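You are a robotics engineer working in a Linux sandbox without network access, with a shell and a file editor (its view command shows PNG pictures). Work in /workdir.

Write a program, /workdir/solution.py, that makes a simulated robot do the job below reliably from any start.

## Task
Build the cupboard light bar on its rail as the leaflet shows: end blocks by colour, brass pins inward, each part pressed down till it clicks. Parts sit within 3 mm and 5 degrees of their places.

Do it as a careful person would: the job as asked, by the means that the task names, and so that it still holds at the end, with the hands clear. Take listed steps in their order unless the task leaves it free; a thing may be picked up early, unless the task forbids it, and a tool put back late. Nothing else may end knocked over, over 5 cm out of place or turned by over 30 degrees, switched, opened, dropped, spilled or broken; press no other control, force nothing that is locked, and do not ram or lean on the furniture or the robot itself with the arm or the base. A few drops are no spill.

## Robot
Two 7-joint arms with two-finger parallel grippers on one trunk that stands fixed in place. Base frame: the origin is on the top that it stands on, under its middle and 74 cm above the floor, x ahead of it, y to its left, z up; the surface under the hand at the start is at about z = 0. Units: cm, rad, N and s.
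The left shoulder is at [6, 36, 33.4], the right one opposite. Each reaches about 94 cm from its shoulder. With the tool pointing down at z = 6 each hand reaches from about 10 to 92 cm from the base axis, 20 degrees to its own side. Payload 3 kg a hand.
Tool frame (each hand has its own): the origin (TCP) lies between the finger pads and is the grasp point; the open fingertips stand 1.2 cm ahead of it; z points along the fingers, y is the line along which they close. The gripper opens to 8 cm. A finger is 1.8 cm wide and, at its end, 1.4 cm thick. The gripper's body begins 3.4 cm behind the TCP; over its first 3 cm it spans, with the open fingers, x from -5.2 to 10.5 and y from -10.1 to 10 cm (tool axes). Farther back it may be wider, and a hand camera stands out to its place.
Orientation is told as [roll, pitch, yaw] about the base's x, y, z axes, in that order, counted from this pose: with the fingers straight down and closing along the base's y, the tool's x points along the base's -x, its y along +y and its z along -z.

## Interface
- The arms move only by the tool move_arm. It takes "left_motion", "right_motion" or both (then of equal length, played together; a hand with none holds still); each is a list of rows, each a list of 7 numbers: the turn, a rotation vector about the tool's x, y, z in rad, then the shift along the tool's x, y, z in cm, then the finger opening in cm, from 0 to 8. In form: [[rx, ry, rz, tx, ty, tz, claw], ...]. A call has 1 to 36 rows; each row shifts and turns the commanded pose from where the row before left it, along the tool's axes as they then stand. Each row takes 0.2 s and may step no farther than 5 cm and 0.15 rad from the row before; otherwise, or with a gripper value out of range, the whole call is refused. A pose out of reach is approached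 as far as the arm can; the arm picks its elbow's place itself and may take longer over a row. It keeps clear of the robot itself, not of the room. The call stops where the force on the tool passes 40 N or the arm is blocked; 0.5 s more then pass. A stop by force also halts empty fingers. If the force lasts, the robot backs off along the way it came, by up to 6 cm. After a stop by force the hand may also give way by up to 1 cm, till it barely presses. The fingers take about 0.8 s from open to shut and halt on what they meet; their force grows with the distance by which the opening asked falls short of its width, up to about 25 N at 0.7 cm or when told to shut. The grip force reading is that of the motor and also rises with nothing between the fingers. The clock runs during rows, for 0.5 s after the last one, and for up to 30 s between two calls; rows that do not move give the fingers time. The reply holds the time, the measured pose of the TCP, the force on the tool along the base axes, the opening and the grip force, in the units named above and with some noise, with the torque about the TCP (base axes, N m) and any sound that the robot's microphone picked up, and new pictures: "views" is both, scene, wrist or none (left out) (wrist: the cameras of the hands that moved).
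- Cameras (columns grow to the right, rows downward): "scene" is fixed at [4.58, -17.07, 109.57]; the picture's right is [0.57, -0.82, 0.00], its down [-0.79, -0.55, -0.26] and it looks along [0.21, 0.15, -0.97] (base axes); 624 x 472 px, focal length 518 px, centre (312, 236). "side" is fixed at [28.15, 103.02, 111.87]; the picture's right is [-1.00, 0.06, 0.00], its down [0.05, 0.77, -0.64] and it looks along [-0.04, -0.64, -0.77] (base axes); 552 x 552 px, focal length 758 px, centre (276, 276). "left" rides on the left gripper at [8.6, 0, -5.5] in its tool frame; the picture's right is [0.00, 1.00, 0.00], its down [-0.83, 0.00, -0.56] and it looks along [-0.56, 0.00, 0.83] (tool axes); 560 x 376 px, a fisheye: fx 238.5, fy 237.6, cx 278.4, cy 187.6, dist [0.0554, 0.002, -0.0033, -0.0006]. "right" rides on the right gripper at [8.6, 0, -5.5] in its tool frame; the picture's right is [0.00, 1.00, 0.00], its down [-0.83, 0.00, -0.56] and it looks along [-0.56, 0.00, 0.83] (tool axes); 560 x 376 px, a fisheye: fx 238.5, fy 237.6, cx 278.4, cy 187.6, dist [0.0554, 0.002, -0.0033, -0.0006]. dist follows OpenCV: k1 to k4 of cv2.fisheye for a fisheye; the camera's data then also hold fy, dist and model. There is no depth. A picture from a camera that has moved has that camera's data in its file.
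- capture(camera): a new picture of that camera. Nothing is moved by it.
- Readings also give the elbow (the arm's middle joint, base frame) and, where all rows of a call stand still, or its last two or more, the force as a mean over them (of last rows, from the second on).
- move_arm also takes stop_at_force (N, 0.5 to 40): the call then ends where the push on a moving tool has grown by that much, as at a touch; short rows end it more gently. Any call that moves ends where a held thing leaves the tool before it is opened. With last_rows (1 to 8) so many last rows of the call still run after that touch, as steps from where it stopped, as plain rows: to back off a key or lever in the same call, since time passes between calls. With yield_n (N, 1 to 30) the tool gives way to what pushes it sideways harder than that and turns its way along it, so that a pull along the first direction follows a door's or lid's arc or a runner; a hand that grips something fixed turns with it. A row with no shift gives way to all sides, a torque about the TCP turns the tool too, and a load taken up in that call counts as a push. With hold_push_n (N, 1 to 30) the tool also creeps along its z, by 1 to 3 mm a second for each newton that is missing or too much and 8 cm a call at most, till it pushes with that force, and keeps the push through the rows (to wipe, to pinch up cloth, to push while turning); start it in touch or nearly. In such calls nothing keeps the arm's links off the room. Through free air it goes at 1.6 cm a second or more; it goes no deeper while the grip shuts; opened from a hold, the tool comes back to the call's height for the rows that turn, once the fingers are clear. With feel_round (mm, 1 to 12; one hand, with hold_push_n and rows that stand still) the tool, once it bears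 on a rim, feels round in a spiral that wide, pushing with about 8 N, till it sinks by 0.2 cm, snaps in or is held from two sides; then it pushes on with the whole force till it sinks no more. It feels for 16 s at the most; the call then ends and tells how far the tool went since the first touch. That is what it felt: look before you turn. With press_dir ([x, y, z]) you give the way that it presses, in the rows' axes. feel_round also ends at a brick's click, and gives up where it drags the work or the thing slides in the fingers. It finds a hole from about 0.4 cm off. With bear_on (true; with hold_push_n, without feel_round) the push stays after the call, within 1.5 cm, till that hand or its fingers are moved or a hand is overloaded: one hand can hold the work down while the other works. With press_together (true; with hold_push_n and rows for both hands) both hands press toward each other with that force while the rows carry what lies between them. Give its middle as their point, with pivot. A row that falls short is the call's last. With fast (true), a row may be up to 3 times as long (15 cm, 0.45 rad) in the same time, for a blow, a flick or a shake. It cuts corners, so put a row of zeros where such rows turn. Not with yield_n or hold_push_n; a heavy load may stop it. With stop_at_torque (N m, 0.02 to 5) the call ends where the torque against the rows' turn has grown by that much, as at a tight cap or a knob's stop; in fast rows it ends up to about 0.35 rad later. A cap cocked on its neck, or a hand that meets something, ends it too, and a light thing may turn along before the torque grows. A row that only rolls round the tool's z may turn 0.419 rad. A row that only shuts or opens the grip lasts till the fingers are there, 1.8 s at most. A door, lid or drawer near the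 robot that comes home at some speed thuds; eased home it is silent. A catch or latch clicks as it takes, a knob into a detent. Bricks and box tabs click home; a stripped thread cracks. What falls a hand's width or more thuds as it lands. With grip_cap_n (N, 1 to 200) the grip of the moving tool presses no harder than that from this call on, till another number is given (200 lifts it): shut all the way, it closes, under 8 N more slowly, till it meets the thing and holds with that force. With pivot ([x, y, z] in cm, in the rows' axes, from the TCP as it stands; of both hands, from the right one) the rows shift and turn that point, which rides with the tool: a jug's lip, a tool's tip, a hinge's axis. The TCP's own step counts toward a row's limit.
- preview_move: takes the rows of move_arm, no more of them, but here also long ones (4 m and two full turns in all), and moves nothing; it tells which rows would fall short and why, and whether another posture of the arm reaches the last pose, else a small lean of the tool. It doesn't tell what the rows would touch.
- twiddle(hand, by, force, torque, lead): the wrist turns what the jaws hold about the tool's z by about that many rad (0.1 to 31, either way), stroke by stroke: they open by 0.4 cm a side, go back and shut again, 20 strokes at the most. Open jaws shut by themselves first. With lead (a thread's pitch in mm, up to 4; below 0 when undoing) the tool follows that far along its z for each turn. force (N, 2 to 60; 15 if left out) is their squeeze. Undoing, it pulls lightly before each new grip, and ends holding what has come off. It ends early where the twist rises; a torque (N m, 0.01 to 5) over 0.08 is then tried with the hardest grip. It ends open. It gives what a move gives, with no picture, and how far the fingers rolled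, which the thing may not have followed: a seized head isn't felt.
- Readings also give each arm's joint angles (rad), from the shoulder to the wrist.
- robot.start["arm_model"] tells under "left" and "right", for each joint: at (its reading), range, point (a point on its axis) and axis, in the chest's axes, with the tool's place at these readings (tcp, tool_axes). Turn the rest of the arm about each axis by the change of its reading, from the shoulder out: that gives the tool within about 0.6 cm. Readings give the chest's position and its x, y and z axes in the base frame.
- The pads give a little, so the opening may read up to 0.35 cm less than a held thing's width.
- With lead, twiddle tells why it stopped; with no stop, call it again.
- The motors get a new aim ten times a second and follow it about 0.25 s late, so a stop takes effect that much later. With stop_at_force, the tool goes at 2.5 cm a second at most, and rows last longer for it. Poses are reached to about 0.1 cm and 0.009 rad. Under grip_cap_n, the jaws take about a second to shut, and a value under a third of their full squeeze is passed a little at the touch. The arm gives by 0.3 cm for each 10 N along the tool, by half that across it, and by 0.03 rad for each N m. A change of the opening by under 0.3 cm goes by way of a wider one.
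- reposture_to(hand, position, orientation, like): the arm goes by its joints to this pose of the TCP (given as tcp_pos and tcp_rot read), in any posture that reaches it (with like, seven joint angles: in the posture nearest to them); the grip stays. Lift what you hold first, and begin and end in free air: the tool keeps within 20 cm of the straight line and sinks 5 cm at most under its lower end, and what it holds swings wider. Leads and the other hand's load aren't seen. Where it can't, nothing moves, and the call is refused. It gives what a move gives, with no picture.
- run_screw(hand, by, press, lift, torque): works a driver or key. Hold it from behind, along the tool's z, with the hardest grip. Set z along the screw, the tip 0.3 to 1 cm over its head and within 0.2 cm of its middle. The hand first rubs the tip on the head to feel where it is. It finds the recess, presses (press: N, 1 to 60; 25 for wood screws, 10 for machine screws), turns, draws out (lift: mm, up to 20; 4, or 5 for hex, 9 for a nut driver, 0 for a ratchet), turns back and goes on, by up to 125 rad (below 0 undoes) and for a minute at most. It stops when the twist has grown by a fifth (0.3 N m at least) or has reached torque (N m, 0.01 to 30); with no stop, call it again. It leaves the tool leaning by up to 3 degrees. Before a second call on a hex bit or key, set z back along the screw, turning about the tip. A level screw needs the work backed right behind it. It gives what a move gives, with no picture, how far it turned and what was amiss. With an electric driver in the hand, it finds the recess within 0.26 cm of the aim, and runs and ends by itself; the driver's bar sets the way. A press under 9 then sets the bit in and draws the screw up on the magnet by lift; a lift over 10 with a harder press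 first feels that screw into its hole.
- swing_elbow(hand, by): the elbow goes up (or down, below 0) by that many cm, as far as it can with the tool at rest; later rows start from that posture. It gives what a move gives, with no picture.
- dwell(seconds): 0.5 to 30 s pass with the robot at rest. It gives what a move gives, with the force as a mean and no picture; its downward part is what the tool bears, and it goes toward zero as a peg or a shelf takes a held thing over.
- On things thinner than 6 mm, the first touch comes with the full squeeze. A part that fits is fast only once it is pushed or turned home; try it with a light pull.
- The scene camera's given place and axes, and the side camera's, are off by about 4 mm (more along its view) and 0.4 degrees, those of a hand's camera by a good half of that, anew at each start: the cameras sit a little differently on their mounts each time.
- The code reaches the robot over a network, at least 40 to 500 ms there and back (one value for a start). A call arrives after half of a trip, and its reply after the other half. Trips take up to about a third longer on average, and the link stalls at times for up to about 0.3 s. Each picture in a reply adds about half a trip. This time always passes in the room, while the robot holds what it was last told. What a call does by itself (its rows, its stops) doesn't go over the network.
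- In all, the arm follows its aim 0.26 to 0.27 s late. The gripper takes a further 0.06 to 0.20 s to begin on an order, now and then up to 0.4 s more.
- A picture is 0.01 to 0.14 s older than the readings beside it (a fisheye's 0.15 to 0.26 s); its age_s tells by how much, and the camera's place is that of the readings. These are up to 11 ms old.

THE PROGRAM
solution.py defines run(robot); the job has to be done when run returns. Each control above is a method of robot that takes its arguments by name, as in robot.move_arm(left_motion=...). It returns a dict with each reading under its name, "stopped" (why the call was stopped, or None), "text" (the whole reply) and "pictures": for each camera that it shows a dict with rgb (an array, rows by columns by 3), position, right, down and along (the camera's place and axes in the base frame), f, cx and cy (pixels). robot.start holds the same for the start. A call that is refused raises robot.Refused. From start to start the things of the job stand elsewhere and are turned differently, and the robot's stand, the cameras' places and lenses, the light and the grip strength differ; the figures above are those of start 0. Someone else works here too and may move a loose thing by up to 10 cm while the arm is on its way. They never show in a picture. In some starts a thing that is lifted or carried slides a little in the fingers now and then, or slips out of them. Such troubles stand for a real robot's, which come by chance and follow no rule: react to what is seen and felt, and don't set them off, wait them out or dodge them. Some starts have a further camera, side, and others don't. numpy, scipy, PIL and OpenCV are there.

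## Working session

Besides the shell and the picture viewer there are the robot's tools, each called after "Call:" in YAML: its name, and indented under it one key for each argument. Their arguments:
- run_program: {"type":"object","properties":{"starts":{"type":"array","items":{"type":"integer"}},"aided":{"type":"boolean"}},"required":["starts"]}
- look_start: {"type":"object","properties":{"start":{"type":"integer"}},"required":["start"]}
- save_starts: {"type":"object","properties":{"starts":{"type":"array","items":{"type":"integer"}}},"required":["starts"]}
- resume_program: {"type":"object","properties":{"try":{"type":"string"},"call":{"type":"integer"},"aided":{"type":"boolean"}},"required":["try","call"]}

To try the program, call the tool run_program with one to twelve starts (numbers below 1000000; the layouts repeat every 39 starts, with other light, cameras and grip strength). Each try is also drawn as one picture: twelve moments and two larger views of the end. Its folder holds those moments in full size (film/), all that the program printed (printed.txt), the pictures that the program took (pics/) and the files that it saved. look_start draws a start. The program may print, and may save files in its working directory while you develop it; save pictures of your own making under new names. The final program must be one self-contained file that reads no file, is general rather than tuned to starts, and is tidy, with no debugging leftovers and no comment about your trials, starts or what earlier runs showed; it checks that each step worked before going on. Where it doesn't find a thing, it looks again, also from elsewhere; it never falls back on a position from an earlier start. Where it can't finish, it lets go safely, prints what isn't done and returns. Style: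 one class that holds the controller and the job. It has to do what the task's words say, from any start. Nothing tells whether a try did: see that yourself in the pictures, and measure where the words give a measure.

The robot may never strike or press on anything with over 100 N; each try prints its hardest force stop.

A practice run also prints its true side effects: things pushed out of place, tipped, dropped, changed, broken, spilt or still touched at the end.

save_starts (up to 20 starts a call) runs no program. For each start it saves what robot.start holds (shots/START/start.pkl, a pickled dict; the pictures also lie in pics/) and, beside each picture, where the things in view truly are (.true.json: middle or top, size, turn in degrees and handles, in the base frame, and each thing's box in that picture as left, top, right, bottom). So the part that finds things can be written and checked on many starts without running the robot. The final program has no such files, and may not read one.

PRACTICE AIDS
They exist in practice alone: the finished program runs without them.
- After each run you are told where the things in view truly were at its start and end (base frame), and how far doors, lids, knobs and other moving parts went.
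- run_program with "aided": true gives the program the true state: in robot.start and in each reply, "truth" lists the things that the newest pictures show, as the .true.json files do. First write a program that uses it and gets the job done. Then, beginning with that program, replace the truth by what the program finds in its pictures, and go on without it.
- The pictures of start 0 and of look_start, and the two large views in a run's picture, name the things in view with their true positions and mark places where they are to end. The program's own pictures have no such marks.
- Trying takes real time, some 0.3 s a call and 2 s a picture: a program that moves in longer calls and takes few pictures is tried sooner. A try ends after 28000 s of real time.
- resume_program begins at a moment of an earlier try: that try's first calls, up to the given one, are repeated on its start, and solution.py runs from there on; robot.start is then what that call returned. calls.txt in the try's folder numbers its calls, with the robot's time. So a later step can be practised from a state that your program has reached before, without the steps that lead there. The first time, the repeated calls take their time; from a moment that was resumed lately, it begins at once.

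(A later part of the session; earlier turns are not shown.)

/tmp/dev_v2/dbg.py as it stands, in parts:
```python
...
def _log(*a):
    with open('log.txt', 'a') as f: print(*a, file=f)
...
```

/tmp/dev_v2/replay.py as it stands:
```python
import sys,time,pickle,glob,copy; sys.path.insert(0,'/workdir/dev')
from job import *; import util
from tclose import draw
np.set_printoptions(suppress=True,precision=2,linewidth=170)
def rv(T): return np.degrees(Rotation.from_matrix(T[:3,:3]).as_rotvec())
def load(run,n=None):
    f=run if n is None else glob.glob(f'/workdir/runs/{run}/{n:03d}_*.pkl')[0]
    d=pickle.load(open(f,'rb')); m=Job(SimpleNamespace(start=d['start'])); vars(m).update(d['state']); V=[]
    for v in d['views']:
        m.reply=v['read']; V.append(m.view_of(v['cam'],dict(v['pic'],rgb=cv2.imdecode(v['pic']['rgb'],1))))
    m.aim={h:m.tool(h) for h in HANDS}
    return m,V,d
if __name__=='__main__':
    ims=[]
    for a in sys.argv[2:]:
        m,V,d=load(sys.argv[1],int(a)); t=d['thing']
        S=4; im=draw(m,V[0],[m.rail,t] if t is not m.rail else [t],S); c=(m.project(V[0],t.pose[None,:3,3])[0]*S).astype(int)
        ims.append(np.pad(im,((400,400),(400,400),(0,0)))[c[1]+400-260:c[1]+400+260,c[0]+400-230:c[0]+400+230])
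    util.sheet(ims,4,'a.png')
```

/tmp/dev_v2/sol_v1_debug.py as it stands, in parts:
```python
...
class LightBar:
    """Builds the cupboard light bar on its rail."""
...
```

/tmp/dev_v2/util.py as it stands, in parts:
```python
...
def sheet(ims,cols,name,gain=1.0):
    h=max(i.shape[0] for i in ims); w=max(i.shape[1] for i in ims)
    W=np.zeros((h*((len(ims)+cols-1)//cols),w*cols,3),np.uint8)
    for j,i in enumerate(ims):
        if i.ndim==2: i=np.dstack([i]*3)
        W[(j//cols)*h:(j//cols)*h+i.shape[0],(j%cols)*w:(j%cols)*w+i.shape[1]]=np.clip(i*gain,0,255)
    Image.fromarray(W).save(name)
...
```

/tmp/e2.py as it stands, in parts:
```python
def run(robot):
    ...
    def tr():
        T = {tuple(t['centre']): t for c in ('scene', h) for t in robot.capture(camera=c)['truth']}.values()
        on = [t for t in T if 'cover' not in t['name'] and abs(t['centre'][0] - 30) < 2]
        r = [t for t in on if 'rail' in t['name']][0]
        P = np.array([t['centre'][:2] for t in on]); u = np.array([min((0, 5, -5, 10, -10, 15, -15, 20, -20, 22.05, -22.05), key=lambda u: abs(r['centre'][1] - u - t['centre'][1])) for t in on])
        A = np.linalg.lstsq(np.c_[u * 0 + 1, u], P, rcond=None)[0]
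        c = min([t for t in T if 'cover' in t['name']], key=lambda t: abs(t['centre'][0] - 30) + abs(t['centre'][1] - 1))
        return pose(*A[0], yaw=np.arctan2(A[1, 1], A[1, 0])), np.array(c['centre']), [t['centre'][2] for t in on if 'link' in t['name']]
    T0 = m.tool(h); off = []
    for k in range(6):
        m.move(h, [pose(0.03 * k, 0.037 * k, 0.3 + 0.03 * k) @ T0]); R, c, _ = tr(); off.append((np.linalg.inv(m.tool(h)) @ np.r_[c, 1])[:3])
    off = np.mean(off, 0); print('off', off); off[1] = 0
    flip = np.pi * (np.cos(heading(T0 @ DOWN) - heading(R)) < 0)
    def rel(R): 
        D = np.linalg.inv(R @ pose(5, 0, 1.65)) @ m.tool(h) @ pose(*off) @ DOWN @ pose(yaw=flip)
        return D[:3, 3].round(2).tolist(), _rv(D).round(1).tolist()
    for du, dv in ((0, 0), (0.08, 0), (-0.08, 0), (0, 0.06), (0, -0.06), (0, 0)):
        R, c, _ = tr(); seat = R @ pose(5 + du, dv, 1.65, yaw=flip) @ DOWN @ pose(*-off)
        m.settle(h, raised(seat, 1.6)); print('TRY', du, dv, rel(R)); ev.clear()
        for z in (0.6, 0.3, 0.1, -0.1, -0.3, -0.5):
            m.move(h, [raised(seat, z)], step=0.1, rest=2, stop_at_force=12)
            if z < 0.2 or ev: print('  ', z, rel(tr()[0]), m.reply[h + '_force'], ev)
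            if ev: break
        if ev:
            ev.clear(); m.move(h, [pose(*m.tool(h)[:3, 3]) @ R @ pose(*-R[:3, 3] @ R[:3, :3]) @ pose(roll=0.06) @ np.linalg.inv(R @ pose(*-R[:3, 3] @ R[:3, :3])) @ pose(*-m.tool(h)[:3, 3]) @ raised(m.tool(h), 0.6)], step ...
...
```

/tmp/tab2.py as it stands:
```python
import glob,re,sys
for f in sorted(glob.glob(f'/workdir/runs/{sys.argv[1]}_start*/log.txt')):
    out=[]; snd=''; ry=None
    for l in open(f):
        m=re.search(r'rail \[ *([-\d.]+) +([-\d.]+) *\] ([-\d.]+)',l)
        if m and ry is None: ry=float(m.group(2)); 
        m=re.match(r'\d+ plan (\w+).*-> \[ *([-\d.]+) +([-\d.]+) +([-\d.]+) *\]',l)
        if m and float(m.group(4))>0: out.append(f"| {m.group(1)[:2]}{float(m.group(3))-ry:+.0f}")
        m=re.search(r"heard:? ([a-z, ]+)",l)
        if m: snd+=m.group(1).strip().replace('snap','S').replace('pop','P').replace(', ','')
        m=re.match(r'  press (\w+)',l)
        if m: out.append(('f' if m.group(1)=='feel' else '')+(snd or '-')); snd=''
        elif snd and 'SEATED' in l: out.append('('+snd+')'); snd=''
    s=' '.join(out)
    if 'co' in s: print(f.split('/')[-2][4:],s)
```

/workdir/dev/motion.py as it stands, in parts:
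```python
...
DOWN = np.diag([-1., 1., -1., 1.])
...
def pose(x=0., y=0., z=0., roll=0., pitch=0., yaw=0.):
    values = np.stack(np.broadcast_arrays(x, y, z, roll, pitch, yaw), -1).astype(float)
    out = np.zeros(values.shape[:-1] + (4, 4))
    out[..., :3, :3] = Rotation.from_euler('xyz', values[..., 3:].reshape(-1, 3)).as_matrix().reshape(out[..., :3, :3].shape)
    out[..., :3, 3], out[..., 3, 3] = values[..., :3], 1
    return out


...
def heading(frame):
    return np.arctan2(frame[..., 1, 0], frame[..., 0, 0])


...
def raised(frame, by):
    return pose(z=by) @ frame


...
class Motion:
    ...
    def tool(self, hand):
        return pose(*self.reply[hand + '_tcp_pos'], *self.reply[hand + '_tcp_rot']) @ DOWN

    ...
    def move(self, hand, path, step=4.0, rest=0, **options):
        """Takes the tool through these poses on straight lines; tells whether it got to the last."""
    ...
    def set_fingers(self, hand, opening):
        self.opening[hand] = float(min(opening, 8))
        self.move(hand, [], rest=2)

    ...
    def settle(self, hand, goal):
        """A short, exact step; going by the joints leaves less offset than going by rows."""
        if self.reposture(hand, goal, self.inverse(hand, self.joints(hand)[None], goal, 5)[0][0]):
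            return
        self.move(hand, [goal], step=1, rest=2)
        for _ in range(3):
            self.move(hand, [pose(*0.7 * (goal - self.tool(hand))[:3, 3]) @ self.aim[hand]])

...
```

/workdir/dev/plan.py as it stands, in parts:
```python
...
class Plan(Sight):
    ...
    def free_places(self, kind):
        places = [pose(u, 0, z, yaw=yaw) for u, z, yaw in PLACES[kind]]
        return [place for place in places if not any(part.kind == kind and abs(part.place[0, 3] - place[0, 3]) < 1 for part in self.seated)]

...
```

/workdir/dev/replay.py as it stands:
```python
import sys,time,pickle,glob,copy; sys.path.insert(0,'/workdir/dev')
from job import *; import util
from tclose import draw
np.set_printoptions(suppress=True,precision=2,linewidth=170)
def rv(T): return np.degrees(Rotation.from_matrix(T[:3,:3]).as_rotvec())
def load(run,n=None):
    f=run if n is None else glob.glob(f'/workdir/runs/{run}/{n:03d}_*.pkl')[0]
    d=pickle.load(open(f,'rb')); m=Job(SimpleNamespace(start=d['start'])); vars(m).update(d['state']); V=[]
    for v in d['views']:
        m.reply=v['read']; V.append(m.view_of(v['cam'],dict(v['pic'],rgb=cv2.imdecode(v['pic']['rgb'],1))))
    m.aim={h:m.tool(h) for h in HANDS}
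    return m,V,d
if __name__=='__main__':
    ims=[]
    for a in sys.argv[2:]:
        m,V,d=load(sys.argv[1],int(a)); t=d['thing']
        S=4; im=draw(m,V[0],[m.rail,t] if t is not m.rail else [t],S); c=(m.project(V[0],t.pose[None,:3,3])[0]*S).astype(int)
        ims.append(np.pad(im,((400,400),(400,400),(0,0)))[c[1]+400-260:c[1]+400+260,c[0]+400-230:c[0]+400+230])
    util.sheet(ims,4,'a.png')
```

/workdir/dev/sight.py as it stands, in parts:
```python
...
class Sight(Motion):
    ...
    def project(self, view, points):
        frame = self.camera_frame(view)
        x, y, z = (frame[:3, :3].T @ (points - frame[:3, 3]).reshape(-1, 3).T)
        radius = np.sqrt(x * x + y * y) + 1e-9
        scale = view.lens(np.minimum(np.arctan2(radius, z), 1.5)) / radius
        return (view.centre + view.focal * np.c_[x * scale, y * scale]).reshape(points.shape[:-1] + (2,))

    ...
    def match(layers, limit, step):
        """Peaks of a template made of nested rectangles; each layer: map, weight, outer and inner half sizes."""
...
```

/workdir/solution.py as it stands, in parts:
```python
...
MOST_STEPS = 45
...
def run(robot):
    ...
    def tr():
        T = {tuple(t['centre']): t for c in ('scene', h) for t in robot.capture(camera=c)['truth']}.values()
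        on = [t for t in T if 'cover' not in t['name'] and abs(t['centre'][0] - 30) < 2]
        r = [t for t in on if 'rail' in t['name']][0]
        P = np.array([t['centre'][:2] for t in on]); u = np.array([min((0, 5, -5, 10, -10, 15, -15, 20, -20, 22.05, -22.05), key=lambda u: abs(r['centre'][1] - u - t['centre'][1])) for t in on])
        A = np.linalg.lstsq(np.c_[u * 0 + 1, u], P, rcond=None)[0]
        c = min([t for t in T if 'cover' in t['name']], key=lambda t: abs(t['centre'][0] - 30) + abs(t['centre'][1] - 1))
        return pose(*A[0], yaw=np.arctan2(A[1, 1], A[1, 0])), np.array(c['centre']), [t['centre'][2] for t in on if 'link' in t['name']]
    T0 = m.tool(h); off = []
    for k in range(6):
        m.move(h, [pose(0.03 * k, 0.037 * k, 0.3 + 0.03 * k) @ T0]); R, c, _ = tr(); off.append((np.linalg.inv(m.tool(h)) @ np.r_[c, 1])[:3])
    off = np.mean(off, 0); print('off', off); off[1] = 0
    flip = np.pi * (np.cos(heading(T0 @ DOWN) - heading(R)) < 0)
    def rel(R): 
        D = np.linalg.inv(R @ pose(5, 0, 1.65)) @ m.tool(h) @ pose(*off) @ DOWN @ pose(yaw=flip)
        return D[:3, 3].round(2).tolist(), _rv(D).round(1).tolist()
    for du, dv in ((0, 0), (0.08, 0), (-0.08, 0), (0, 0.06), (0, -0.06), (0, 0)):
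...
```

```bash
cd /workdir; python - <<'E'
import sys; sys.path.insert(0,'dev')
from replay import *
m,V,d=load('014_start2',1)
import numpy as np
# leaflet: rectified on its slope from the views that face it
best=[]
for v in V:
    if v.camera=='scene': continue
    best.append(v)
print(m.wall, len(V), [v.frame[:3,3].round(0).tolist() for v in V])
E
ls /workdir/*.png /workdir/dev/*.png 2>/dev/null; ls /workdir
```

```text
74.5 14 [[2.0, 11.0, 98.0], [21.0, 50.0, 60.0], [21.0, -50.0, 60.0], [25.0, 48.0, 36.0], [20.0, 18.0, 36.0], [36.0, 46.0, 36.0], [36.0, 20.0, 36.0], [54.0, 40.0, 36.0], [54.0, 6.0, 36.0], [20.0, -6.0, 36.0], [25.0, -22.0, 36.0], [36.0, -8.0, 36.0], [36.0, -32.0, 36.0], [54.0, -26.0, 36.0]]
/workdir/dev/a.png
/workdir/dev/b.png
/workdir/dev/scenes0.png
/workdir/dev/scenes18.png
/workdir/dev/scenes27.png
/workdir/dev/scenes36.png
/workdir/dev/scenes9.png
dev
pics
runs
shots
solution.py
start0
```

```bash
cd /workdir/dev; python - <<'E'
s=open('/tmp/e2.py').read()
head=s[:s.index("    for du, dv in")]
open('/tmp/ehead.py','w').write(head)
open('/tmp/e3.py','w').write(head+'''
    R, c, _ = tr(); seat = R @ pose(5, 0, 1.65, yaw=flip) @ DOWN @ pose(*-off)
    m.settle(h, raised(seat, 1.6)); m.move(h, [raised(seat, -.2)], step=0.1, rest=2, stop_at_force=6); print('down', rel(tr()[0]), ev)
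    m.set_fingers(h, 4.6); m.move(h, [raised(seat, 4)], step=1); m.set_fingers(h, 0); print('released', ev)
    for u, z in ((5, 2.8), (0, 3.3), (0.9, 3.3), (-0.9, 3.3), (10, 3.3), (10.9, 3.3), (9.1, 3.3), (5, 2.8), (-10, 3.3), (20, 3.3), (-20, 3.3), (5, 2.8)):
        ev.clear(); P = R @ pose(u, 0, z + 1.2, yaw=flip) @ DOWN
        m.move(h, [raised(P, 2)], rest=1); m.settle(h, raised(P, 1)); m.move(h, [raised(P, -1.5)], step=.1, stop_at_force=25); z0 = m.tool(h)[2, 3] - 1.2
        m.move(h, [raised(P, 2)], step=.5); print('press', u, round(z0, 2), ev)
    print(tr())
''')
E
python build.py /tmp/e3.py
```

```text
1337 lines
```

Call:
resume_program:
  try: "014_start2"
  call: 348
  aided: true

```text
start 2: the program ran to its end; ended at 805 s after 77 calls; force stops 0; side effects: none; picture: runs/025_start2/film.png
truly, at the start (base frame, cm): light rail middle [29.9, 6.3, 0.6], turned -90.0 degrees; lamp module middle [58.1, 35.9, 1.1], turned 149.0 degrees; lamp module middle [21.2, 4.4, 1.1], turned -85.0 degrees; lamp module middle [38.4, 1.6, 1.1], turned -87.0 degrees; lamp module middle [39.5, -12.8, 1.1], turned -66.0 degrees; power block middle [40.3, 32.0, 1.1], turned -99.0 degrees; sensor block middle [40.8, -24.5, 1.1], turned 64.0 degrees; link piece middle [33.2, 36.1, 0.7], turned -148.0 degrees; link piece middle [35.6, 17.4, 0.7], turned 129.0 degrees; link piece middle [45.4, -12.4, 0.7], turned -93.0 degrees; link piece middle [45.9, -17.6, 0.7], turned -82.0 degrees; link piece middle [36.6, 23.6, 0.7], turned 83.0 degrees; opal cover middle [42.0, 23.1, 1.2], turned -88.0 degrees; opal cover middle [45.8, 9.2, 1.2], turned -118.0 degrees; opal cover middle [43.5, 0.0, 1.2], turned -90.0 degrees; opal cover middle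 [10.5, 5.7, 1.2], turned -165.0 degrees
truly, at the end (base frame, cm): light rail middle [30.1, 5.7, 0.6], turned -89.0 degrees; lamp module middle [30.0, 10.7, 1.6], turned -89.0 degrees; lamp module middle [30.2, 0.7, 1.6], turned -89.0 degrees; lamp module middle [29.8, 20.7, 1.6], turned -89.0 degrees; lamp module middle [30.3, -9.3, 1.6], turned -89.0 degrees; power block middle [29.7, 27.8, 1.6], turned -89.0 degrees; sensor block middle [30.4, -16.4, 1.6], turned -89.0 degrees; link piece middle [30.4, -14.3, 2.6], turned -89.0 degrees; link piece middle [29.9, 15.7, 2.6], turned 91.0 degrees; link piece middle [30.2, -4.3, 2.6], turned -89.0 degrees; link piece middle [30.1, 5.7, 2.6], turned -89.0 degrees; link piece middle [29.7, 25.7, 2.6], turned 91.0 degrees; opal cover middle [30.2, 0.7, 1.7], turned -89.0 degrees; opal cover middle [45.8, 9.2, 1.2], turned -118.0 degrees; opal cover middle [43.5, 0.0, 1.2], turned -90.0 degrees; opal cover middle [10.5, 5.7, 1.2], turned -165.0 degrees
off [-0.09  0.02  1.02]
down ([-0.04, 0.0, 0.03], [0.2, 0.1, -0.2]) []
released []
press 5 2.83 []
press 0 3.37 []
press 0.9 3.35 []
press -0.9 3.37 []
press 10 3.37 ['snap']
press 10.9 3.35 []
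press 9.1 3.34 []
press 5 2.84 ['pop, snap']
press -10 3.36 ['snap']
press 20 3.36 []
press -20 3.34 []
press 5 2.84 []
(array([[ 0.02,  1.  ,  0.  , 30.07],
       [-1.  ,  0.02, -0.  ,  5.7 ],
       [-0.  ,  0.  ,  1.  ,  0.  ],
       [ 0.  ,  0.  ,  0.  ,  1.  ]]), array([30.2,  0.7,  1.7]), [2.6, 2.6, 2.6, 2.6, 2.6])
```

```bash
cd /workdir/dev; cat /tmp/ehead.py > /tmp/e3.py; cat >> /tmp/e3.py <<'E'
    R, c, _ = tr(); here = m.aim[h]; there = pose(6.5, 6.5, 0) @ here; there[2, 3] = 2.22
    m.move(h, [raised(here, 2.5), raised(there, 4), there], step=1.5, stop_at_force=5); there = m.aim[h]; m.set_fingers(h, 4.6); m.move(h, [raised(there, 4)], step=1); m.set_fingers(h, 0)
    for u, z in ((0, 3.3), (10, 3.3), (-10, 3.3), (20, 3.3), (-20, 3.3), (5, 1.9), (-5, 1.9)):
        ev.clear(); P = R @ pose(u, 0, z + 1.2, yaw=flip) @ DOWN
        m.move(h, [raised(P, 6.5 - P[2, 3])], rest=1); m.settle(h, raised(P, 1)); log = []
        for f in (10, 18, 28):
            m.move(h, [raised(P, -1.5)], step=.1, stop_at_force=f); log.append((f, round(m.tool(h)[2, 3] - 1.2, 2), list(ev))); ev.clear(); m.move(h, [raised(P, .4)], step=.3)
        m.move(h, [raised(P, 6.5 - P[2, 3])], step=.5); print('press', u, log, ev)
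    m.move(h, [raised(there, 4)]); m.set_fingers(h, 4.6); m.move(h, [there], step=.5, stop_at_force=5); m.set_fingers(h, 0); m.move(h, [raised(there, 4.5)], step=1)
    m.move(h, [raised(here, 2)], step=2); off = []
    for k in range(6):
        m.move(h, [pose(0.03 * k, 0.037 * k, 0.3 + 0.03 * k) @ T0]); R, c, _ = tr(); off.append((np.linalg.inv(m.tool(h)) @ np.r_[c, 1])[:3])
    off = np.mean(off, 0); off[1] = 0
    seat = R @ pose(5, 0, 1.65, yaw=flip) @ DOWN @ pose(*-off); m.settle(h, raised(seat, 1.6)); ev.clear()
    for z in (0.6, 0.3, 0.1, -0.1, -0.3, -0.5, -.7):
        m.move(h, [raised(seat, z)], step=0.1, rest=2); print('  ', z, rel(tr()[0]), m.reply[h + '_force'], ev)
E
python build.py /tmp/e3.py
```

```text
1344 lines
```

Call:
resume_program:
  try: "014_start2"
  call: 348
  aided: true

```text
start 2: the program ran to its end; ended at 869 s after 133 calls; force stops 2, the hardest at 40 N; side effects: lb cover0 is still touched; picture: runs/026_start2/film.png
truly, at the start (base frame, cm): light rail middle [29.9, 6.3, 0.6], turned -90.0 degrees; lamp module middle [58.1, 35.9, 1.1], turned 149.0 degrees; lamp module middle [21.2, 4.4, 1.1], turned -85.0 degrees; lamp module middle [38.4, 1.6, 1.1], turned -87.0 degrees; lamp module middle [39.5, -12.8, 1.1], turned -66.0 degrees; power block middle [40.3, 32.0, 1.1], turned -99.0 degrees; sensor block middle [40.8, -24.5, 1.1], turned 64.0 degrees; link piece middle [33.2, 36.1, 0.7], turned -148.0 degrees; link piece middle [35.6, 17.4, 0.7], turned 129.0 degrees; link piece middle [45.4, -12.4, 0.7], turned -93.0 degrees; link piece middle [45.9, -17.6, 0.7], turned -82.0 degrees; link piece middle [36.6, 23.6, 0.7], turned 83.0 degrees; opal cover middle [42.0, 23.1, 1.2], turned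 -88.0 degrees; opal cover middle [45.8, 9.2, 1.2], turned -118.0 degrees; opal cover middle [43.5, 0.0, 1.2], turned -90.0 degrees; opal cover middle [10.5, 5.7, 1.2], turned -165.0 degrees
truly, at the end (base frame, cm): light rail middle [30.1, 5.7, 0.6], turned -89.0 degrees; lamp module middle [30.0, 10.7, 1.6], turned -89.0 degrees; lamp module middle [30.2, 0.7, 1.6], turned -89.0 degrees; lamp module middle [29.8, 20.6, 1.6], turned -89.0 degrees; lamp module middle [30.4, -9.3, 1.6], turned -89.0 degrees; power block middle [29.7, 27.7, 1.6], turned -89.0 degrees; sensor block middle [30.5, -16.4, 1.6], turned -89.0 degrees; link piece middle [30.4, -14.3, 2.6], turned -89.0 degrees; link piece middle [29.9, 15.7, 2.6], turned 91.0 degrees; link piece middle [30.3, -4.3, 2.6], turned -89.0 degrees; link piece middle [30.1, 5.7, 2.6], turned -89.0 degrees; link piece middle [29.7, 25.6, 2.6], turned 91.0 degrees; opal cover middle [30.2, 0.6, 1.6], turned -89.0 degrees; opal cover middle [45.8, 9.2, 1.2], turned -118.0 degrees; opal cover middle [43.5, 0.0, 1.2], turned -90.0 degrees; opal cover middle [10.5, 5.7, 1.2], turned -165.0 degrees
off [-0.1   0.03  1.02]
press 0 [(10, np.float64(3.36), []), (18, np.float64(3.36), []), (28, np.float64(3.37), [])] []
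press 10 [(10, np.float64(3.35), ['snap']), (18, np.float64(3.35), []), (28, np.float64(3.35), [])] []
press -10 [(10, np.float64(3.37), ['snap']), (18, np.float64(3.38), []), (28, np.float64(3.36), [])] []
press 20 [(10, np.float64(3.36), []), (18, np.float64(3.36), []), (28, np.float64(3.36), [])] []
press -20 [(10, np.float64(3.34), []), (18, np.float64(3.36), []), (28, np.float64(3.35), [])] []
press 5 [(10, np.float64(1.93), []), (18, np.float64(1.95), []), (28, np.float64(1.94), [])] []
press -5 [(10, np.float64(1.96), []), (18, np.float64(1.94), []), (28, np.float64(1.94), [])] []
   0.6 ([0.02, -0.03, 0.55], [0.2, -0.1, -0.0]) [0.8, 0.4, 0.4] []
   0.3 ([0.03, 0.02, 0.24], [0.2, -0.1, -0.0]) [0.0, -0.2, -0.9] []
   0.1 ([0.04, 0.02, 0.01], [0.2, -0.1, -0.0]) [0.8, 0.1, 1.3] []
   -0.1 ([-0.05, 0.04, -0.01], [0.2, -0.0, -0.0]) [0.6, -1.2, 2.8] []
   -0.3 ([0.0, 0.04, -0.02], [0.3, 0.1, 0.1]) [0.3, 1.4, 9.6] []
   -0.5 ([0.04, 0.04, -0.03], [0.2, 0.1, -0.0]) [-2.2, 2.7, 16.2] []
   -0.7 ([0.06, 0.03, -0.05], [0.3, -0.0, -0.0]) [-1.7, 1.0, 20.8] []
```

```bash
cd /workdir/dev; cat > /tmp/v1.py <<'E'
import sys; sys.path.insert(0,'/workdir/dev')
from replay import *
fs=sorted(glob.glob('/workdir/runs/0*_start*/*_close.pkl')); ims=[]
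for k,f in enumerate(fs):
    t=pickle.load(open(f,'rb'))['truth']
    if 'cover' in t['name'] and t['tilt']>60:
        print(k,t['tilt'])
        if len(ims)>=4: continue
        m,V,d=load(f)
        for v in V[:2]:
            c=m.project(v,np.array([t['centre']]))[0].astype(int); im=np.pad(v.rgb,((70,70),(70,70),(0,0)))[c[1]:c[1]+140,c[0]:c[0]+140]
            ims.append(cv2.resize(np.clip(im*1.2,0,255),None,fx=2.5,fy=2.5,interpolation=cv2.INTER_CUBIC))
m,V,d=load('014_start2',41); ims.append(V[0].rgb[0:350,105:455]*1.3)
util.sheet(ims,5,'a.png')
E
python /tmp/v1.py
```

```text
0 158
3 164
4 161
9 141
10 165
12 138
13 83
15 180
```

View /workdir/dev/a.png

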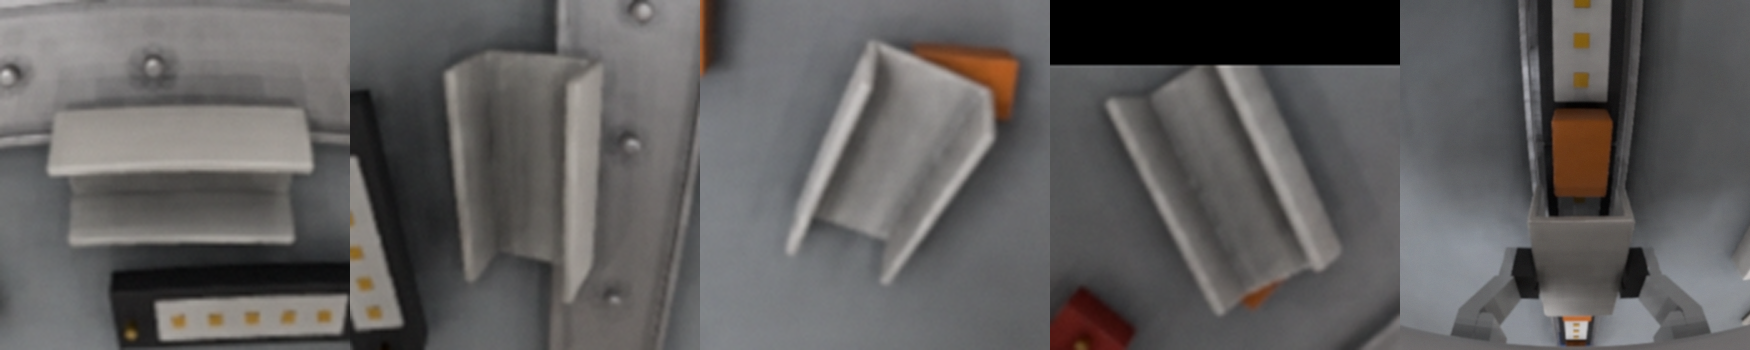

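```bash
cd /workdir/dev; tail -1 ../runs/026_start2/calls.txt; python - <<'E'
s=open('/tmp/ehead.py').read()
s=s[:s.index('    T0 = m.tool(h); off')]
open('/tmp/ehead0.py','w').write(s)
open('/tmp/e3.py','w').write(s+'''
    def ramp_down(top, tag):
        log = []
        for k in range(30):
            ev.clear(); m.move(h, [raised(m.aim[h], -.12)], rest=2); f = m.reply[h + '_mean force'][2] if h + '_mean force' in m.reply else 99
            if ev or f > top: log.append((round(f), round(float(m.tool(h)[2, 3]), 2), list(ev)))
            if f > top: break
        print(tag, log)
    ramp_down(33, 'held'); P = m.tool(h)
    ev.clear(); m.move(h, [P]); m.set_fingers(h, 4.6); m.move(h, [raised(P, 4)], step=1); m.set_fingers(h, 0); print('released', ev)
    R, c, _ = tr(); flip = np.pi * (np.cos(heading(P @ DOWN) - heading(R)) < 0)
    for u, z in ((5, 2.8), (7, 2.8), (3, 2.8), (5, 2.8), (0, 3.3), (10, 3.3), (5, 2.8)):
        P = R @ pose(u, 0, z + 1.2, yaw=flip) @ DOWN
        m.move(h, [raised(P, 2)], rest=1); m.settle(h, raised(P, 1)); m.move(h, [raised(P, .15)], step=.3); ramp_down(30 if z < 3 else 14, u)
        ev.clear(); m.move(h, [raised(P, 2)], step=.5); ev and print('up', ev)
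''')
E
python build.py /tmp/e3.py
```

```text
481 868.5 s capture
1335 lines
```

Call:
resume_program:
  try: "026_start2"
  call: 481
  aided: true

```text
start 2: the program ran to its end; ended at 1011 s after 96 calls; force stops 1, the hardest at 40 N; side effects: none; picture: runs/027_start2/film.png
truly, at the start (base frame, cm): light rail middle [29.9, 6.3, 0.6], turned -90.0 degrees; lamp module middle [58.1, 35.9, 1.1], turned 149.0 degrees; lamp module middle [21.2, 4.4, 1.1], turned -85.0 degrees; lamp module middle [38.4, 1.6, 1.1], turned -87.0 degrees; lamp module middle [39.5, -12.8, 1.1], turned -66.0 degrees; power block middle [40.3, 32.0, 1.1], turned -99.0 degrees; sensor block middle [40.8, -24.5, 1.1], turned 64.0 degrees; link piece middle [33.2, 36.1, 0.7], turned -148.0 degrees; link piece middle [35.6, 17.4, 0.7], turned 129.0 degrees; link piece middle [45.4, -12.4, 0.7], turned -93.0 degrees; link piece middle [45.9, -17.6, 0.7], turned -82.0 degrees; link piece middle [36.6, 23.6, 0.7], turned 83.0 degrees; opal cover middle [42.0, 23.1, 1.2], turned -88.0 degrees; opal cover middle [45.8, 9.2, 1.2], turned -118.0 degrees; opal cover middle [43.5, 0.0, 1.2], turned -90.0 degrees; opal cover middle [10.5, 5.7, 1.2], turned -165.0 degrees
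truly, at the end (base frame, cm): light rail middle [30.2, 5.6, 0.6], turned -89.0 degrees; lamp module middle [30.1, 10.6, 1.6], turned -89.0 degrees; lamp module middle [30.2, 0.6, 1.6], turned -89.0 degrees; lamp module middle [29.9, 20.6, 1.6], turned -89.0 degrees; lamp module middle [30.4, -9.4, 1.6], turned -89.0 degrees; power block middle [29.8, 27.7, 1.6], turned -89.0 degrees; sensor block middle [30.5, -16.5, 1.6], turned -89.0 degrees; link piece middle [30.5, -14.4, 2.6], turned -89.0 degrees; link piece middle [30.0, 15.6, 2.6], turned 91.0 degrees; link piece middle [30.3, -4.4, 2.6], turned -89.0 degrees; link piece middle [30.2, 5.6, 2.6], turned -89.0 degrees; link piece middle [29.8, 25.6, 2.6], turned 91.0 degrees; opal cover middle [30.3, 0.4, 1.7], turned -89.0 degrees; opal cover middle [45.8, 9.2, 1.2], turned -118.0 degrees; opal cover middle [43.5, 0.0, 1.2], turned -90.0 degrees; opal cover middle [10.5, 5.7, 1.2], turned -165.0 degrees
held [(35, 2.75, [])]
released []
5 [(26, 3.97, ['pop']), (31, 3.96, [])]
7 [(35, 3.95, [])]
3 [(33, 3.97, [])]
5 [(30, 3.96, [])]
0 [(15, 4.55, [])]
10 [(2, 4.57, ['snap']), (15, 4.55, [])]
5 [(22, 3.98, ['pop']), (31, 3.97, [])]
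```

```bash
cd /workdir/dev; cat > /tmp/e4.py <<'E'

def run(robot):
    m = LightBar(robot)
    m.missing = lambda: [kind for kind in ('lamp', 'cover') for _ in m.free_places(kind)]
    def feel(hand):
        for k in range(4):
            if not m.clicked: m.move(hand, [raised(m.aim[hand], -.2)], rest=2); _log('   more', m.reply[hand + '_force'], m.clicked)
    m.feel_for_seat = feel
    global MOST_STEPS; MOST_STEPS = 12
    m.run()
E
sed -i 's/for thing in self.loose + \[self.rail\]:\n            if not any/XX/' plan.py; python build.py /tmp/e4.py
```

```text
1313 lines
```

Call:
run_program:
  starts: [2,7]

```text
start 2: the program ran to its end; ended at 707 s after 355 calls; force stops 0; side effects: none; picture: runs/028_start2/film.png
truly, at the start (base frame, cm): light rail middle [29.9, 6.3, 0.6], turned -90.0 degrees; lamp module middle [58.1, 35.9, 1.1], turned 149.0 degrees; lamp module middle [21.2, 4.4, 1.1], turned -85.0 degrees; lamp module middle [38.4, 1.6, 1.1], turned -87.0 degrees; lamp module middle [39.5, -12.8, 1.1], turned -66.0 degrees; power block middle [40.3, 32.0, 1.1], turned -99.0 degrees; sensor block middle [40.8, -24.5, 1.1], turned 64.0 degrees; link piece middle [33.2, 36.1, 0.7], turned -148.0 degrees; link piece middle [35.6, 17.4, 0.7], turned 129.0 degrees; link piece middle [45.4, -12.4, 0.7], turned -93.0 degrees; link piece middle [45.9, -17.6, 0.7], turned -82.0 degrees; link piece middle [36.6, 23.6, 0.7], turned 83.0 degrees; opal cover middle [42.0, 23.1, 1.2], turned -88.0 degrees; opal cover middle [45.8, 9.2, 1.2], turned -118.0 degrees; opal cover middle [43.5, 0.0, 1.2], turned -90.0 degrees; opal cover middle [10.5, 5.7, 1.2], turned -165.0 degrees
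truly, at the end (base frame, cm): light rail middle [29.8, 5.9, 0.6], turned -90.0 degrees; lamp module middle [29.8, 10.9, 1.6], turned -89.0 degrees; lamp module middle [29.9, 0.9, 1.6], turned -89.0 degrees; lamp module middle [29.7, 20.9, 1.6], turned -90.0 degrees; lamp module middle [29.9, -9.1, 1.6], turned -90.0 degrees; power block middle [40.3, 32.0, 1.1], turned -99.0 degrees; sensor block middle [40.8, -24.5, 1.1], turned 64.0 degrees; link piece middle [33.2, 36.1, 0.7], turned -148.0 degrees; link piece middle [35.6, 17.4, 0.7], turned 129.0 degrees; link piece middle [45.4, -12.4, 0.7], turned -93.0 degrees; link piece middle [45.9, -17.6, 0.7], turned -82.0 degrees; link piece middle [36.6, 23.6, 0.7], turned 83.0 degrees; opal cover middle [29.7, 20.9, 1.7], turned -89.0 degrees; opal cover middle [29.8, 10.9, 1.7], turned -90.0 degrees; opal cover middle [29.9, 0.9, 1.7], turned -90.0 degrees; opal cover middle [29.9, -9.1, 1.7], turned -89.0 degrees
The cover did not click in; it is put back and taken anew.
Setback: the cover is not where it was.
The cover did not click in; it is put back and taken anew.
The light bar is built.

start 7: the program ran to its end; ended at 707 s after 348 calls; force stops 0; side effects: none; picture: runs/028_start7/film.png
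truly, at the start (base frame, cm): light rail middle [28.5, 5.5, 0.6], turned -90.0 degrees; lamp module middle [43.7, 38.5, 1.1], turned 86.0 degrees; lamp module middle [9.7, 19.5, 1.1], turned -154.0 degrees; lamp module middle [22.4, 0.6, 1.1], turned 86.0 degrees; lamp module middle [35.2, -2.9, 1.1], turned -103.0 degrees; power block middle [36.2, 33.0, 1.1], turned -1.0 degrees; sensor block middle [31.5, -25.6, 1.1], turned -79.0 degrees; link piece middle [37.2, 43.9, 0.7], turned 103.0 degrees; link piece middle [45.3, 12.2, 0.7], turned 164.0 degrees; link piece middle [41.6, -23.2, 0.7], turned -123.0 degrees; link piece middle [46.2, -16.6, 0.7], turned -140.0 degrees; link piece middle [32.0, 41.8, 0.7], turned -104.0 degrees; opal cover middle [27.3, 35.4, 1.2], turned 14.0 degrees; opal cover middle [43.4, 0.8, 1.2], turned -87.0 degrees; opal cover middle [38.6, 13.9, 1.2], turned -70.0 degrees; opal cover middle [37.4, -13.5, 1.2], turned -28.0 degrees
truly, at the end (base frame, cm): light rail middle [28.6, 5.5, 0.6], turned -90.0 degrees; lamp module middle [28.6, 10.5, 1.6], turned 90.0 degrees; lamp module middle [28.6, 20.5, 1.6], turned 90.0 degrees; lamp module middle [28.5, 0.5, 1.6], turned 90.0 degrees; lamp module middle [28.5, -9.5, 1.6], turned -90.0 degrees; power block middle [36.2, 33.0, 1.1], turned -1.0 degrees; sensor block middle [31.5, -25.6, 1.1], turned -79.0 degrees; link piece middle [37.2, 43.9, 0.7], turned 103.0 degrees; link piece middle [45.3, 12.2, 0.7], turned 164.0 degrees; link piece middle [41.6, -23.2, 0.7], turned -123.0 degrees; link piece middle [46.2, -16.6, 0.7], turned -140.0 degrees; link piece middle [32.0, 41.8, 0.7], turned -104.0 degrees; opal cover middle [27.3, 35.4, 1.2], turned 14.0 degrees; opal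 cover middle [28.6, 10.5, 1.7], turned -90.0 degrees; opal cover middle [28.5, 0.5, 1.7], turned -90.0 degrees; opal cover middle [28.5, -9.5, 1.7], turned -90.0 degrees
Setback: the lamp is not where it was.
The cover did not click in; it is put back and taken anew.
The cover did not click in; it is put back and taken anew.
Not mounted: cover
```

```bash
cd /workdir/runs; python /tmp/tab2.py 028; for s in 2 7; do awk '/plan cover/{f=1} f' 028_start$s/log.txt | grep -E 'plan|press 12|heard|REPLY' | cut -c1-110 | head -32; done
```

```text
start2 | la-15 S | la-5 S | la+5 S | la+15 S | co+15 S | co+5 - f- - f- | co-5 S | co+5 | co+5 - f- - f- | co-15 S | co+5 S
start7 | la-15 | la-15 S | la-5 S | la+5 S | la+15 S | co+5 - f- - f- | co-5 - f- - f- | co-5 S | co-15 S | co+5 S
287 plan cover [42.  23.1] -> [29.7 21.2  0.5] right cost 2.0 grip [-0.   0.   2.2] [-0.  0.  0.] q [ 1.   0.8
  321 heard snap
  press 12 [-0.02 -0.05 -0.02] CLICK [0.4, -0.2, 0.9]
324 plan cover [10.5  5.7] -> [29.7 11.1  0.5] right cost 5.6 grip [ 0.  -0.   2.4] [ 0.   -0.2   3.14] q [ 0.
  press 12 [ 0.08 -0.03  0.02]  [0.3, 0.4, 0.9]
  press 12 [-0.06 -0.01  0.01]  [-0.4, 0.2, 0.7]
402 plan cover [43.5 -0. ] -> [29.8  1.2  0.5] right cost 6.0 grip [0.  0.  2.2] [0. 0. 0.] q [ 0.8  0.4 -0.  
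  440 heard snap
  press 12 [ 0.04 -0.03  0.04] CLICK [-1.0, 0.1, 0.6]
443 plan cover [10.6  5.7] -> [29.7 11.1  0.5] right cost 6.2 grip [-0.   0.   2.5] [-0.   0.5 -0. ] q [1.3 0.
522 plan cover [14.6  0.1] -> [29.7 11.1  0.5] right cost 3.5 grip [1.  0.  2.2] [0.   0.   3.14] q [ 1.3  0.1
  press 12 [-0.02 -0.   -0.02]  [-0.3, 0.5, 1.2]
  press 12 [-0.03  0.02  0.  ]  [-0.1, -0.8, 1.6]
621 plan cover [14.7  0. ] -> [29.8 -8.9  0.5] right cost 4.0 grip [ 0.  -0.   2.4] [-0.    0.25 -0.  ] q [1.1
  657 heard snap
  press 12 [ 0.12 -0.01  0.01] CLICK [-0.2, 1.7, 0.8]
660 plan cover [45.8  9.2] -> [29.8 11.1  0.5] left cost 11.7 grip [-1.   0.   2.5] [0.   0.5  3.14] q [ 0.9  
  700 heard snap
  press 12 [-0.03 -0.02  0.05] CLICK [-1.4, 0.9, 1.1]
408 plan cover [38.6 13.8] -> [28.5 10.4  0.5] right cost 1.3 grip [-0.  -0.   2.2] [-0.  0.  0.] q [ 0.9  0.5
  press 12 [-0.13  0.03 -0.06]  [0.1, -0.1, 0.6]
  press 12 [ 0.02 -0.02 -0.06]  [0.1, 0.0, -0.3]
479 plan cover [ 37.4 -13.5] -> [28.5  0.4  0.5] right cost 1.8 grip [0.  0.  2.2] [0. 0. 0.] q [ 0.6  0.1 -0.
  press 12 [-0.08 -0.04  0.05]  [0.0, -0.6, 1.4]
  press 12 [-0.08  0.03  0.03]  [-0.7, 0.3, 0.6]
552 plan cover [38.5 13.7] -> [28.5  0.4  0.5] left cost 2.1 grip [0.  0.  2.2] [0.   0.   3.14] q [ 0.6  0.1 
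  589 heard snap
  press 12 [-0.09  0.01 -0.01] CLICK [-0.2, -0.7, 0.7]
592 plan cover [ 37.5 -13.6] -> [28.5 -9.6  0.5] left cost 1.6 grip [0.  0.  2.2] [0.   0.   3.14] q [ 1.2  0.
  625 heard snap
  press 12 [0.03 0.06 0.  ] CLICK [-0.7, 0.8, 0.6]
628 plan cover [43.4  0.8] -> [36.   7.5  0. ] left cost 3.2 grip [ 0.  -0.   2.2] [ 0.    0.   -1.57] q [ 0.8
660 plan cover [36.1  7.3] -> [28.6 10.5  0.5] right cost 1.5 grip [0.  0.  2.2] [ 0.  0. -0.] q [ 1.   0.4 -0
  699 heard snap
  press 12 [-0.05  0.01  0.02] CLICK [0.0, -0.7, 0.4]
```

```bash
cd /workdir/runs; cat > /tmp/tab3.py <<'E'
import glob,re,sys,json,numpy as np
NAME={'lamp':'lamp module','link':'link piece','cover':'opal cover'}
for f in sorted(sum([glob.glob(f'/workdir/runs/{r}_start*/log.txt') for r in sys.argv[1:]],[])):
    s=int(f.split('start')[1].split('/')[0])
    fs=glob.glob(f'/workdir/shots/{s%39}/pics/*scene*.true.json')
    if not fs: print('no truth',s); continue
    T=max((json.load(open(x))['things'] for x in glob.glob(f'/workdir/shots/{s%39}/pics/*.true.json')),key=len)
    pos={k:[np.array(t['centre'][:2]) for t in T if t['name']==n] for k,n in NAME.items()}
    out=[]; snd=''; ry=None
    for l in open(f):
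        m=re.search(r'rail \[ *([-\d.]+) +([-\d.]+) *\] ([-\d.]+)',l)
        if m and ry is None: ry=float(m.group(2)); sg=np.sign(float(m.group(3)))
        m=re.match(r'\d+ plan (\w+).*?\[ *([-\d.]+) +([-\d.]+) *\] -> \[ *([-\d.]+) +([-\d.]+) +([-\d.]+) *\]',l)
        if m:
            kind=m.group(1)
            if kind not in NAME: continue
            p=np.array([float(m.group(2)),float(m.group(3))]); d=[np.linalg.norm(p-q) for q in pos[kind]]; i=int(np.argmin(d)); u=(float(m.group(5))-ry)*sg
            if float(m.group(6))>0: out.append(f"| {kind[:2]}{i}{'?'*int(d[i]>1.5)}>{round(u/10+(2 if kind=='link' else 1.5))}")
            else: pos[kind][i]=np.array([float(m.group(4)),float(m.group(5))])
        m=re.search(r"heard:? ([a-z, ]+)",l)
        if m: snd+=m.group(1).strip().replace('snap','S').replace('pop','P').replace(', ','')
        m=re.match(r'  press (\w+)',l)
        if m:
            if kind in NAME: out.append(('f' if m.group(1)=='feel' else '')+(snd or '-'))
            snd=''
    o=' '.join(out)
    if 'co' in o: print(s,[len(v) for v in pos.values()],o)
E
python /tmp/tab3.py 014 028
```

```text
11 [4, 5, 4] | la2>3 S | la3>2 S | la0>1 S | la1>0 | la2?>0 S | li3>3 S | li0>2 S | li4>1 S | li2>4 | li2>4 S | li1>0 S | co3>2 - fPPPS | co1>1 S | co0>3 - fPPS | co2>0 S
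13 [4, 5, 4] | la2>3 S | la1>2 S | la3>1 S | la0>0 S | li4>2 - fS | li1>0 S | li2>3 S | li3>4 - fS | li0>1 S | co2>2 S | co3>3 S | co1>1 | co1?>1 S | co0>0 S
2 [4, 5, 4] | la3>3 S | la1>2 S | la0>1 S | la2>0 S | li1>1 S | li4>0 S | li2>3 S | li2>2 S | li0>4 - fS | co0>2 - fPPS | co3>1 - f- - f- | co2>1 - fP - f- | co3>1 - f- - f- | co3>1 - fPS | co2>3 - fPS | co1>0 S
3 [4, 5, 4] | la2>3 S | la1>2 S | la3>1 S | la0>0 S | li3>4 S | li4>2 | li0>0 S | li2>3 S | li4>2 S | li1>1 S | co3>2 - fPP - fPS | co0>0 S | co1>3 - fPS | co2?>1 S
7 [4, 5, 4] | la3>3 S | la0>2 | la0?>2 S | la2>1 S | la1>0 S | li1>2 - fS | li3>3 - fS | li2>4 - f- SP fS | li0>0 - fS | li4>1 S | co2>1 - fP - fP | co3>2 - f- - fPS | co2>3 S | co1>1 S | co0>0 S
9 [4, 5, 4] | la1>0 | la3>3 S | la2>2 S | la0>1 S | la1>0 S | li1>0 S | li3>4 | li3?>4 | li3?>3 S | li2>1 S | li0>2 S | li4>4 - fS | co1>0 - fPPS | co3>3 S | co2>1 - fPS | co0>2 S
2 [4, 5, 4] | la3>3 S | la1>2 S | la0>1 S | la2>0 S | co0>0 S | co3>1 - f- - f- | co2>2 S | co3>1 | co3?>1 - f- - f- | co3?>3 S | co1>1 S
7 [4, 5, 4] | la3>3 | la3?>3 S | la2>2 S | la0>1 S | la1>0 S | co2>1 - f- - f- | co3>2 - f- - f- | co2>2 S | co3>3 S | co1>1 S
```

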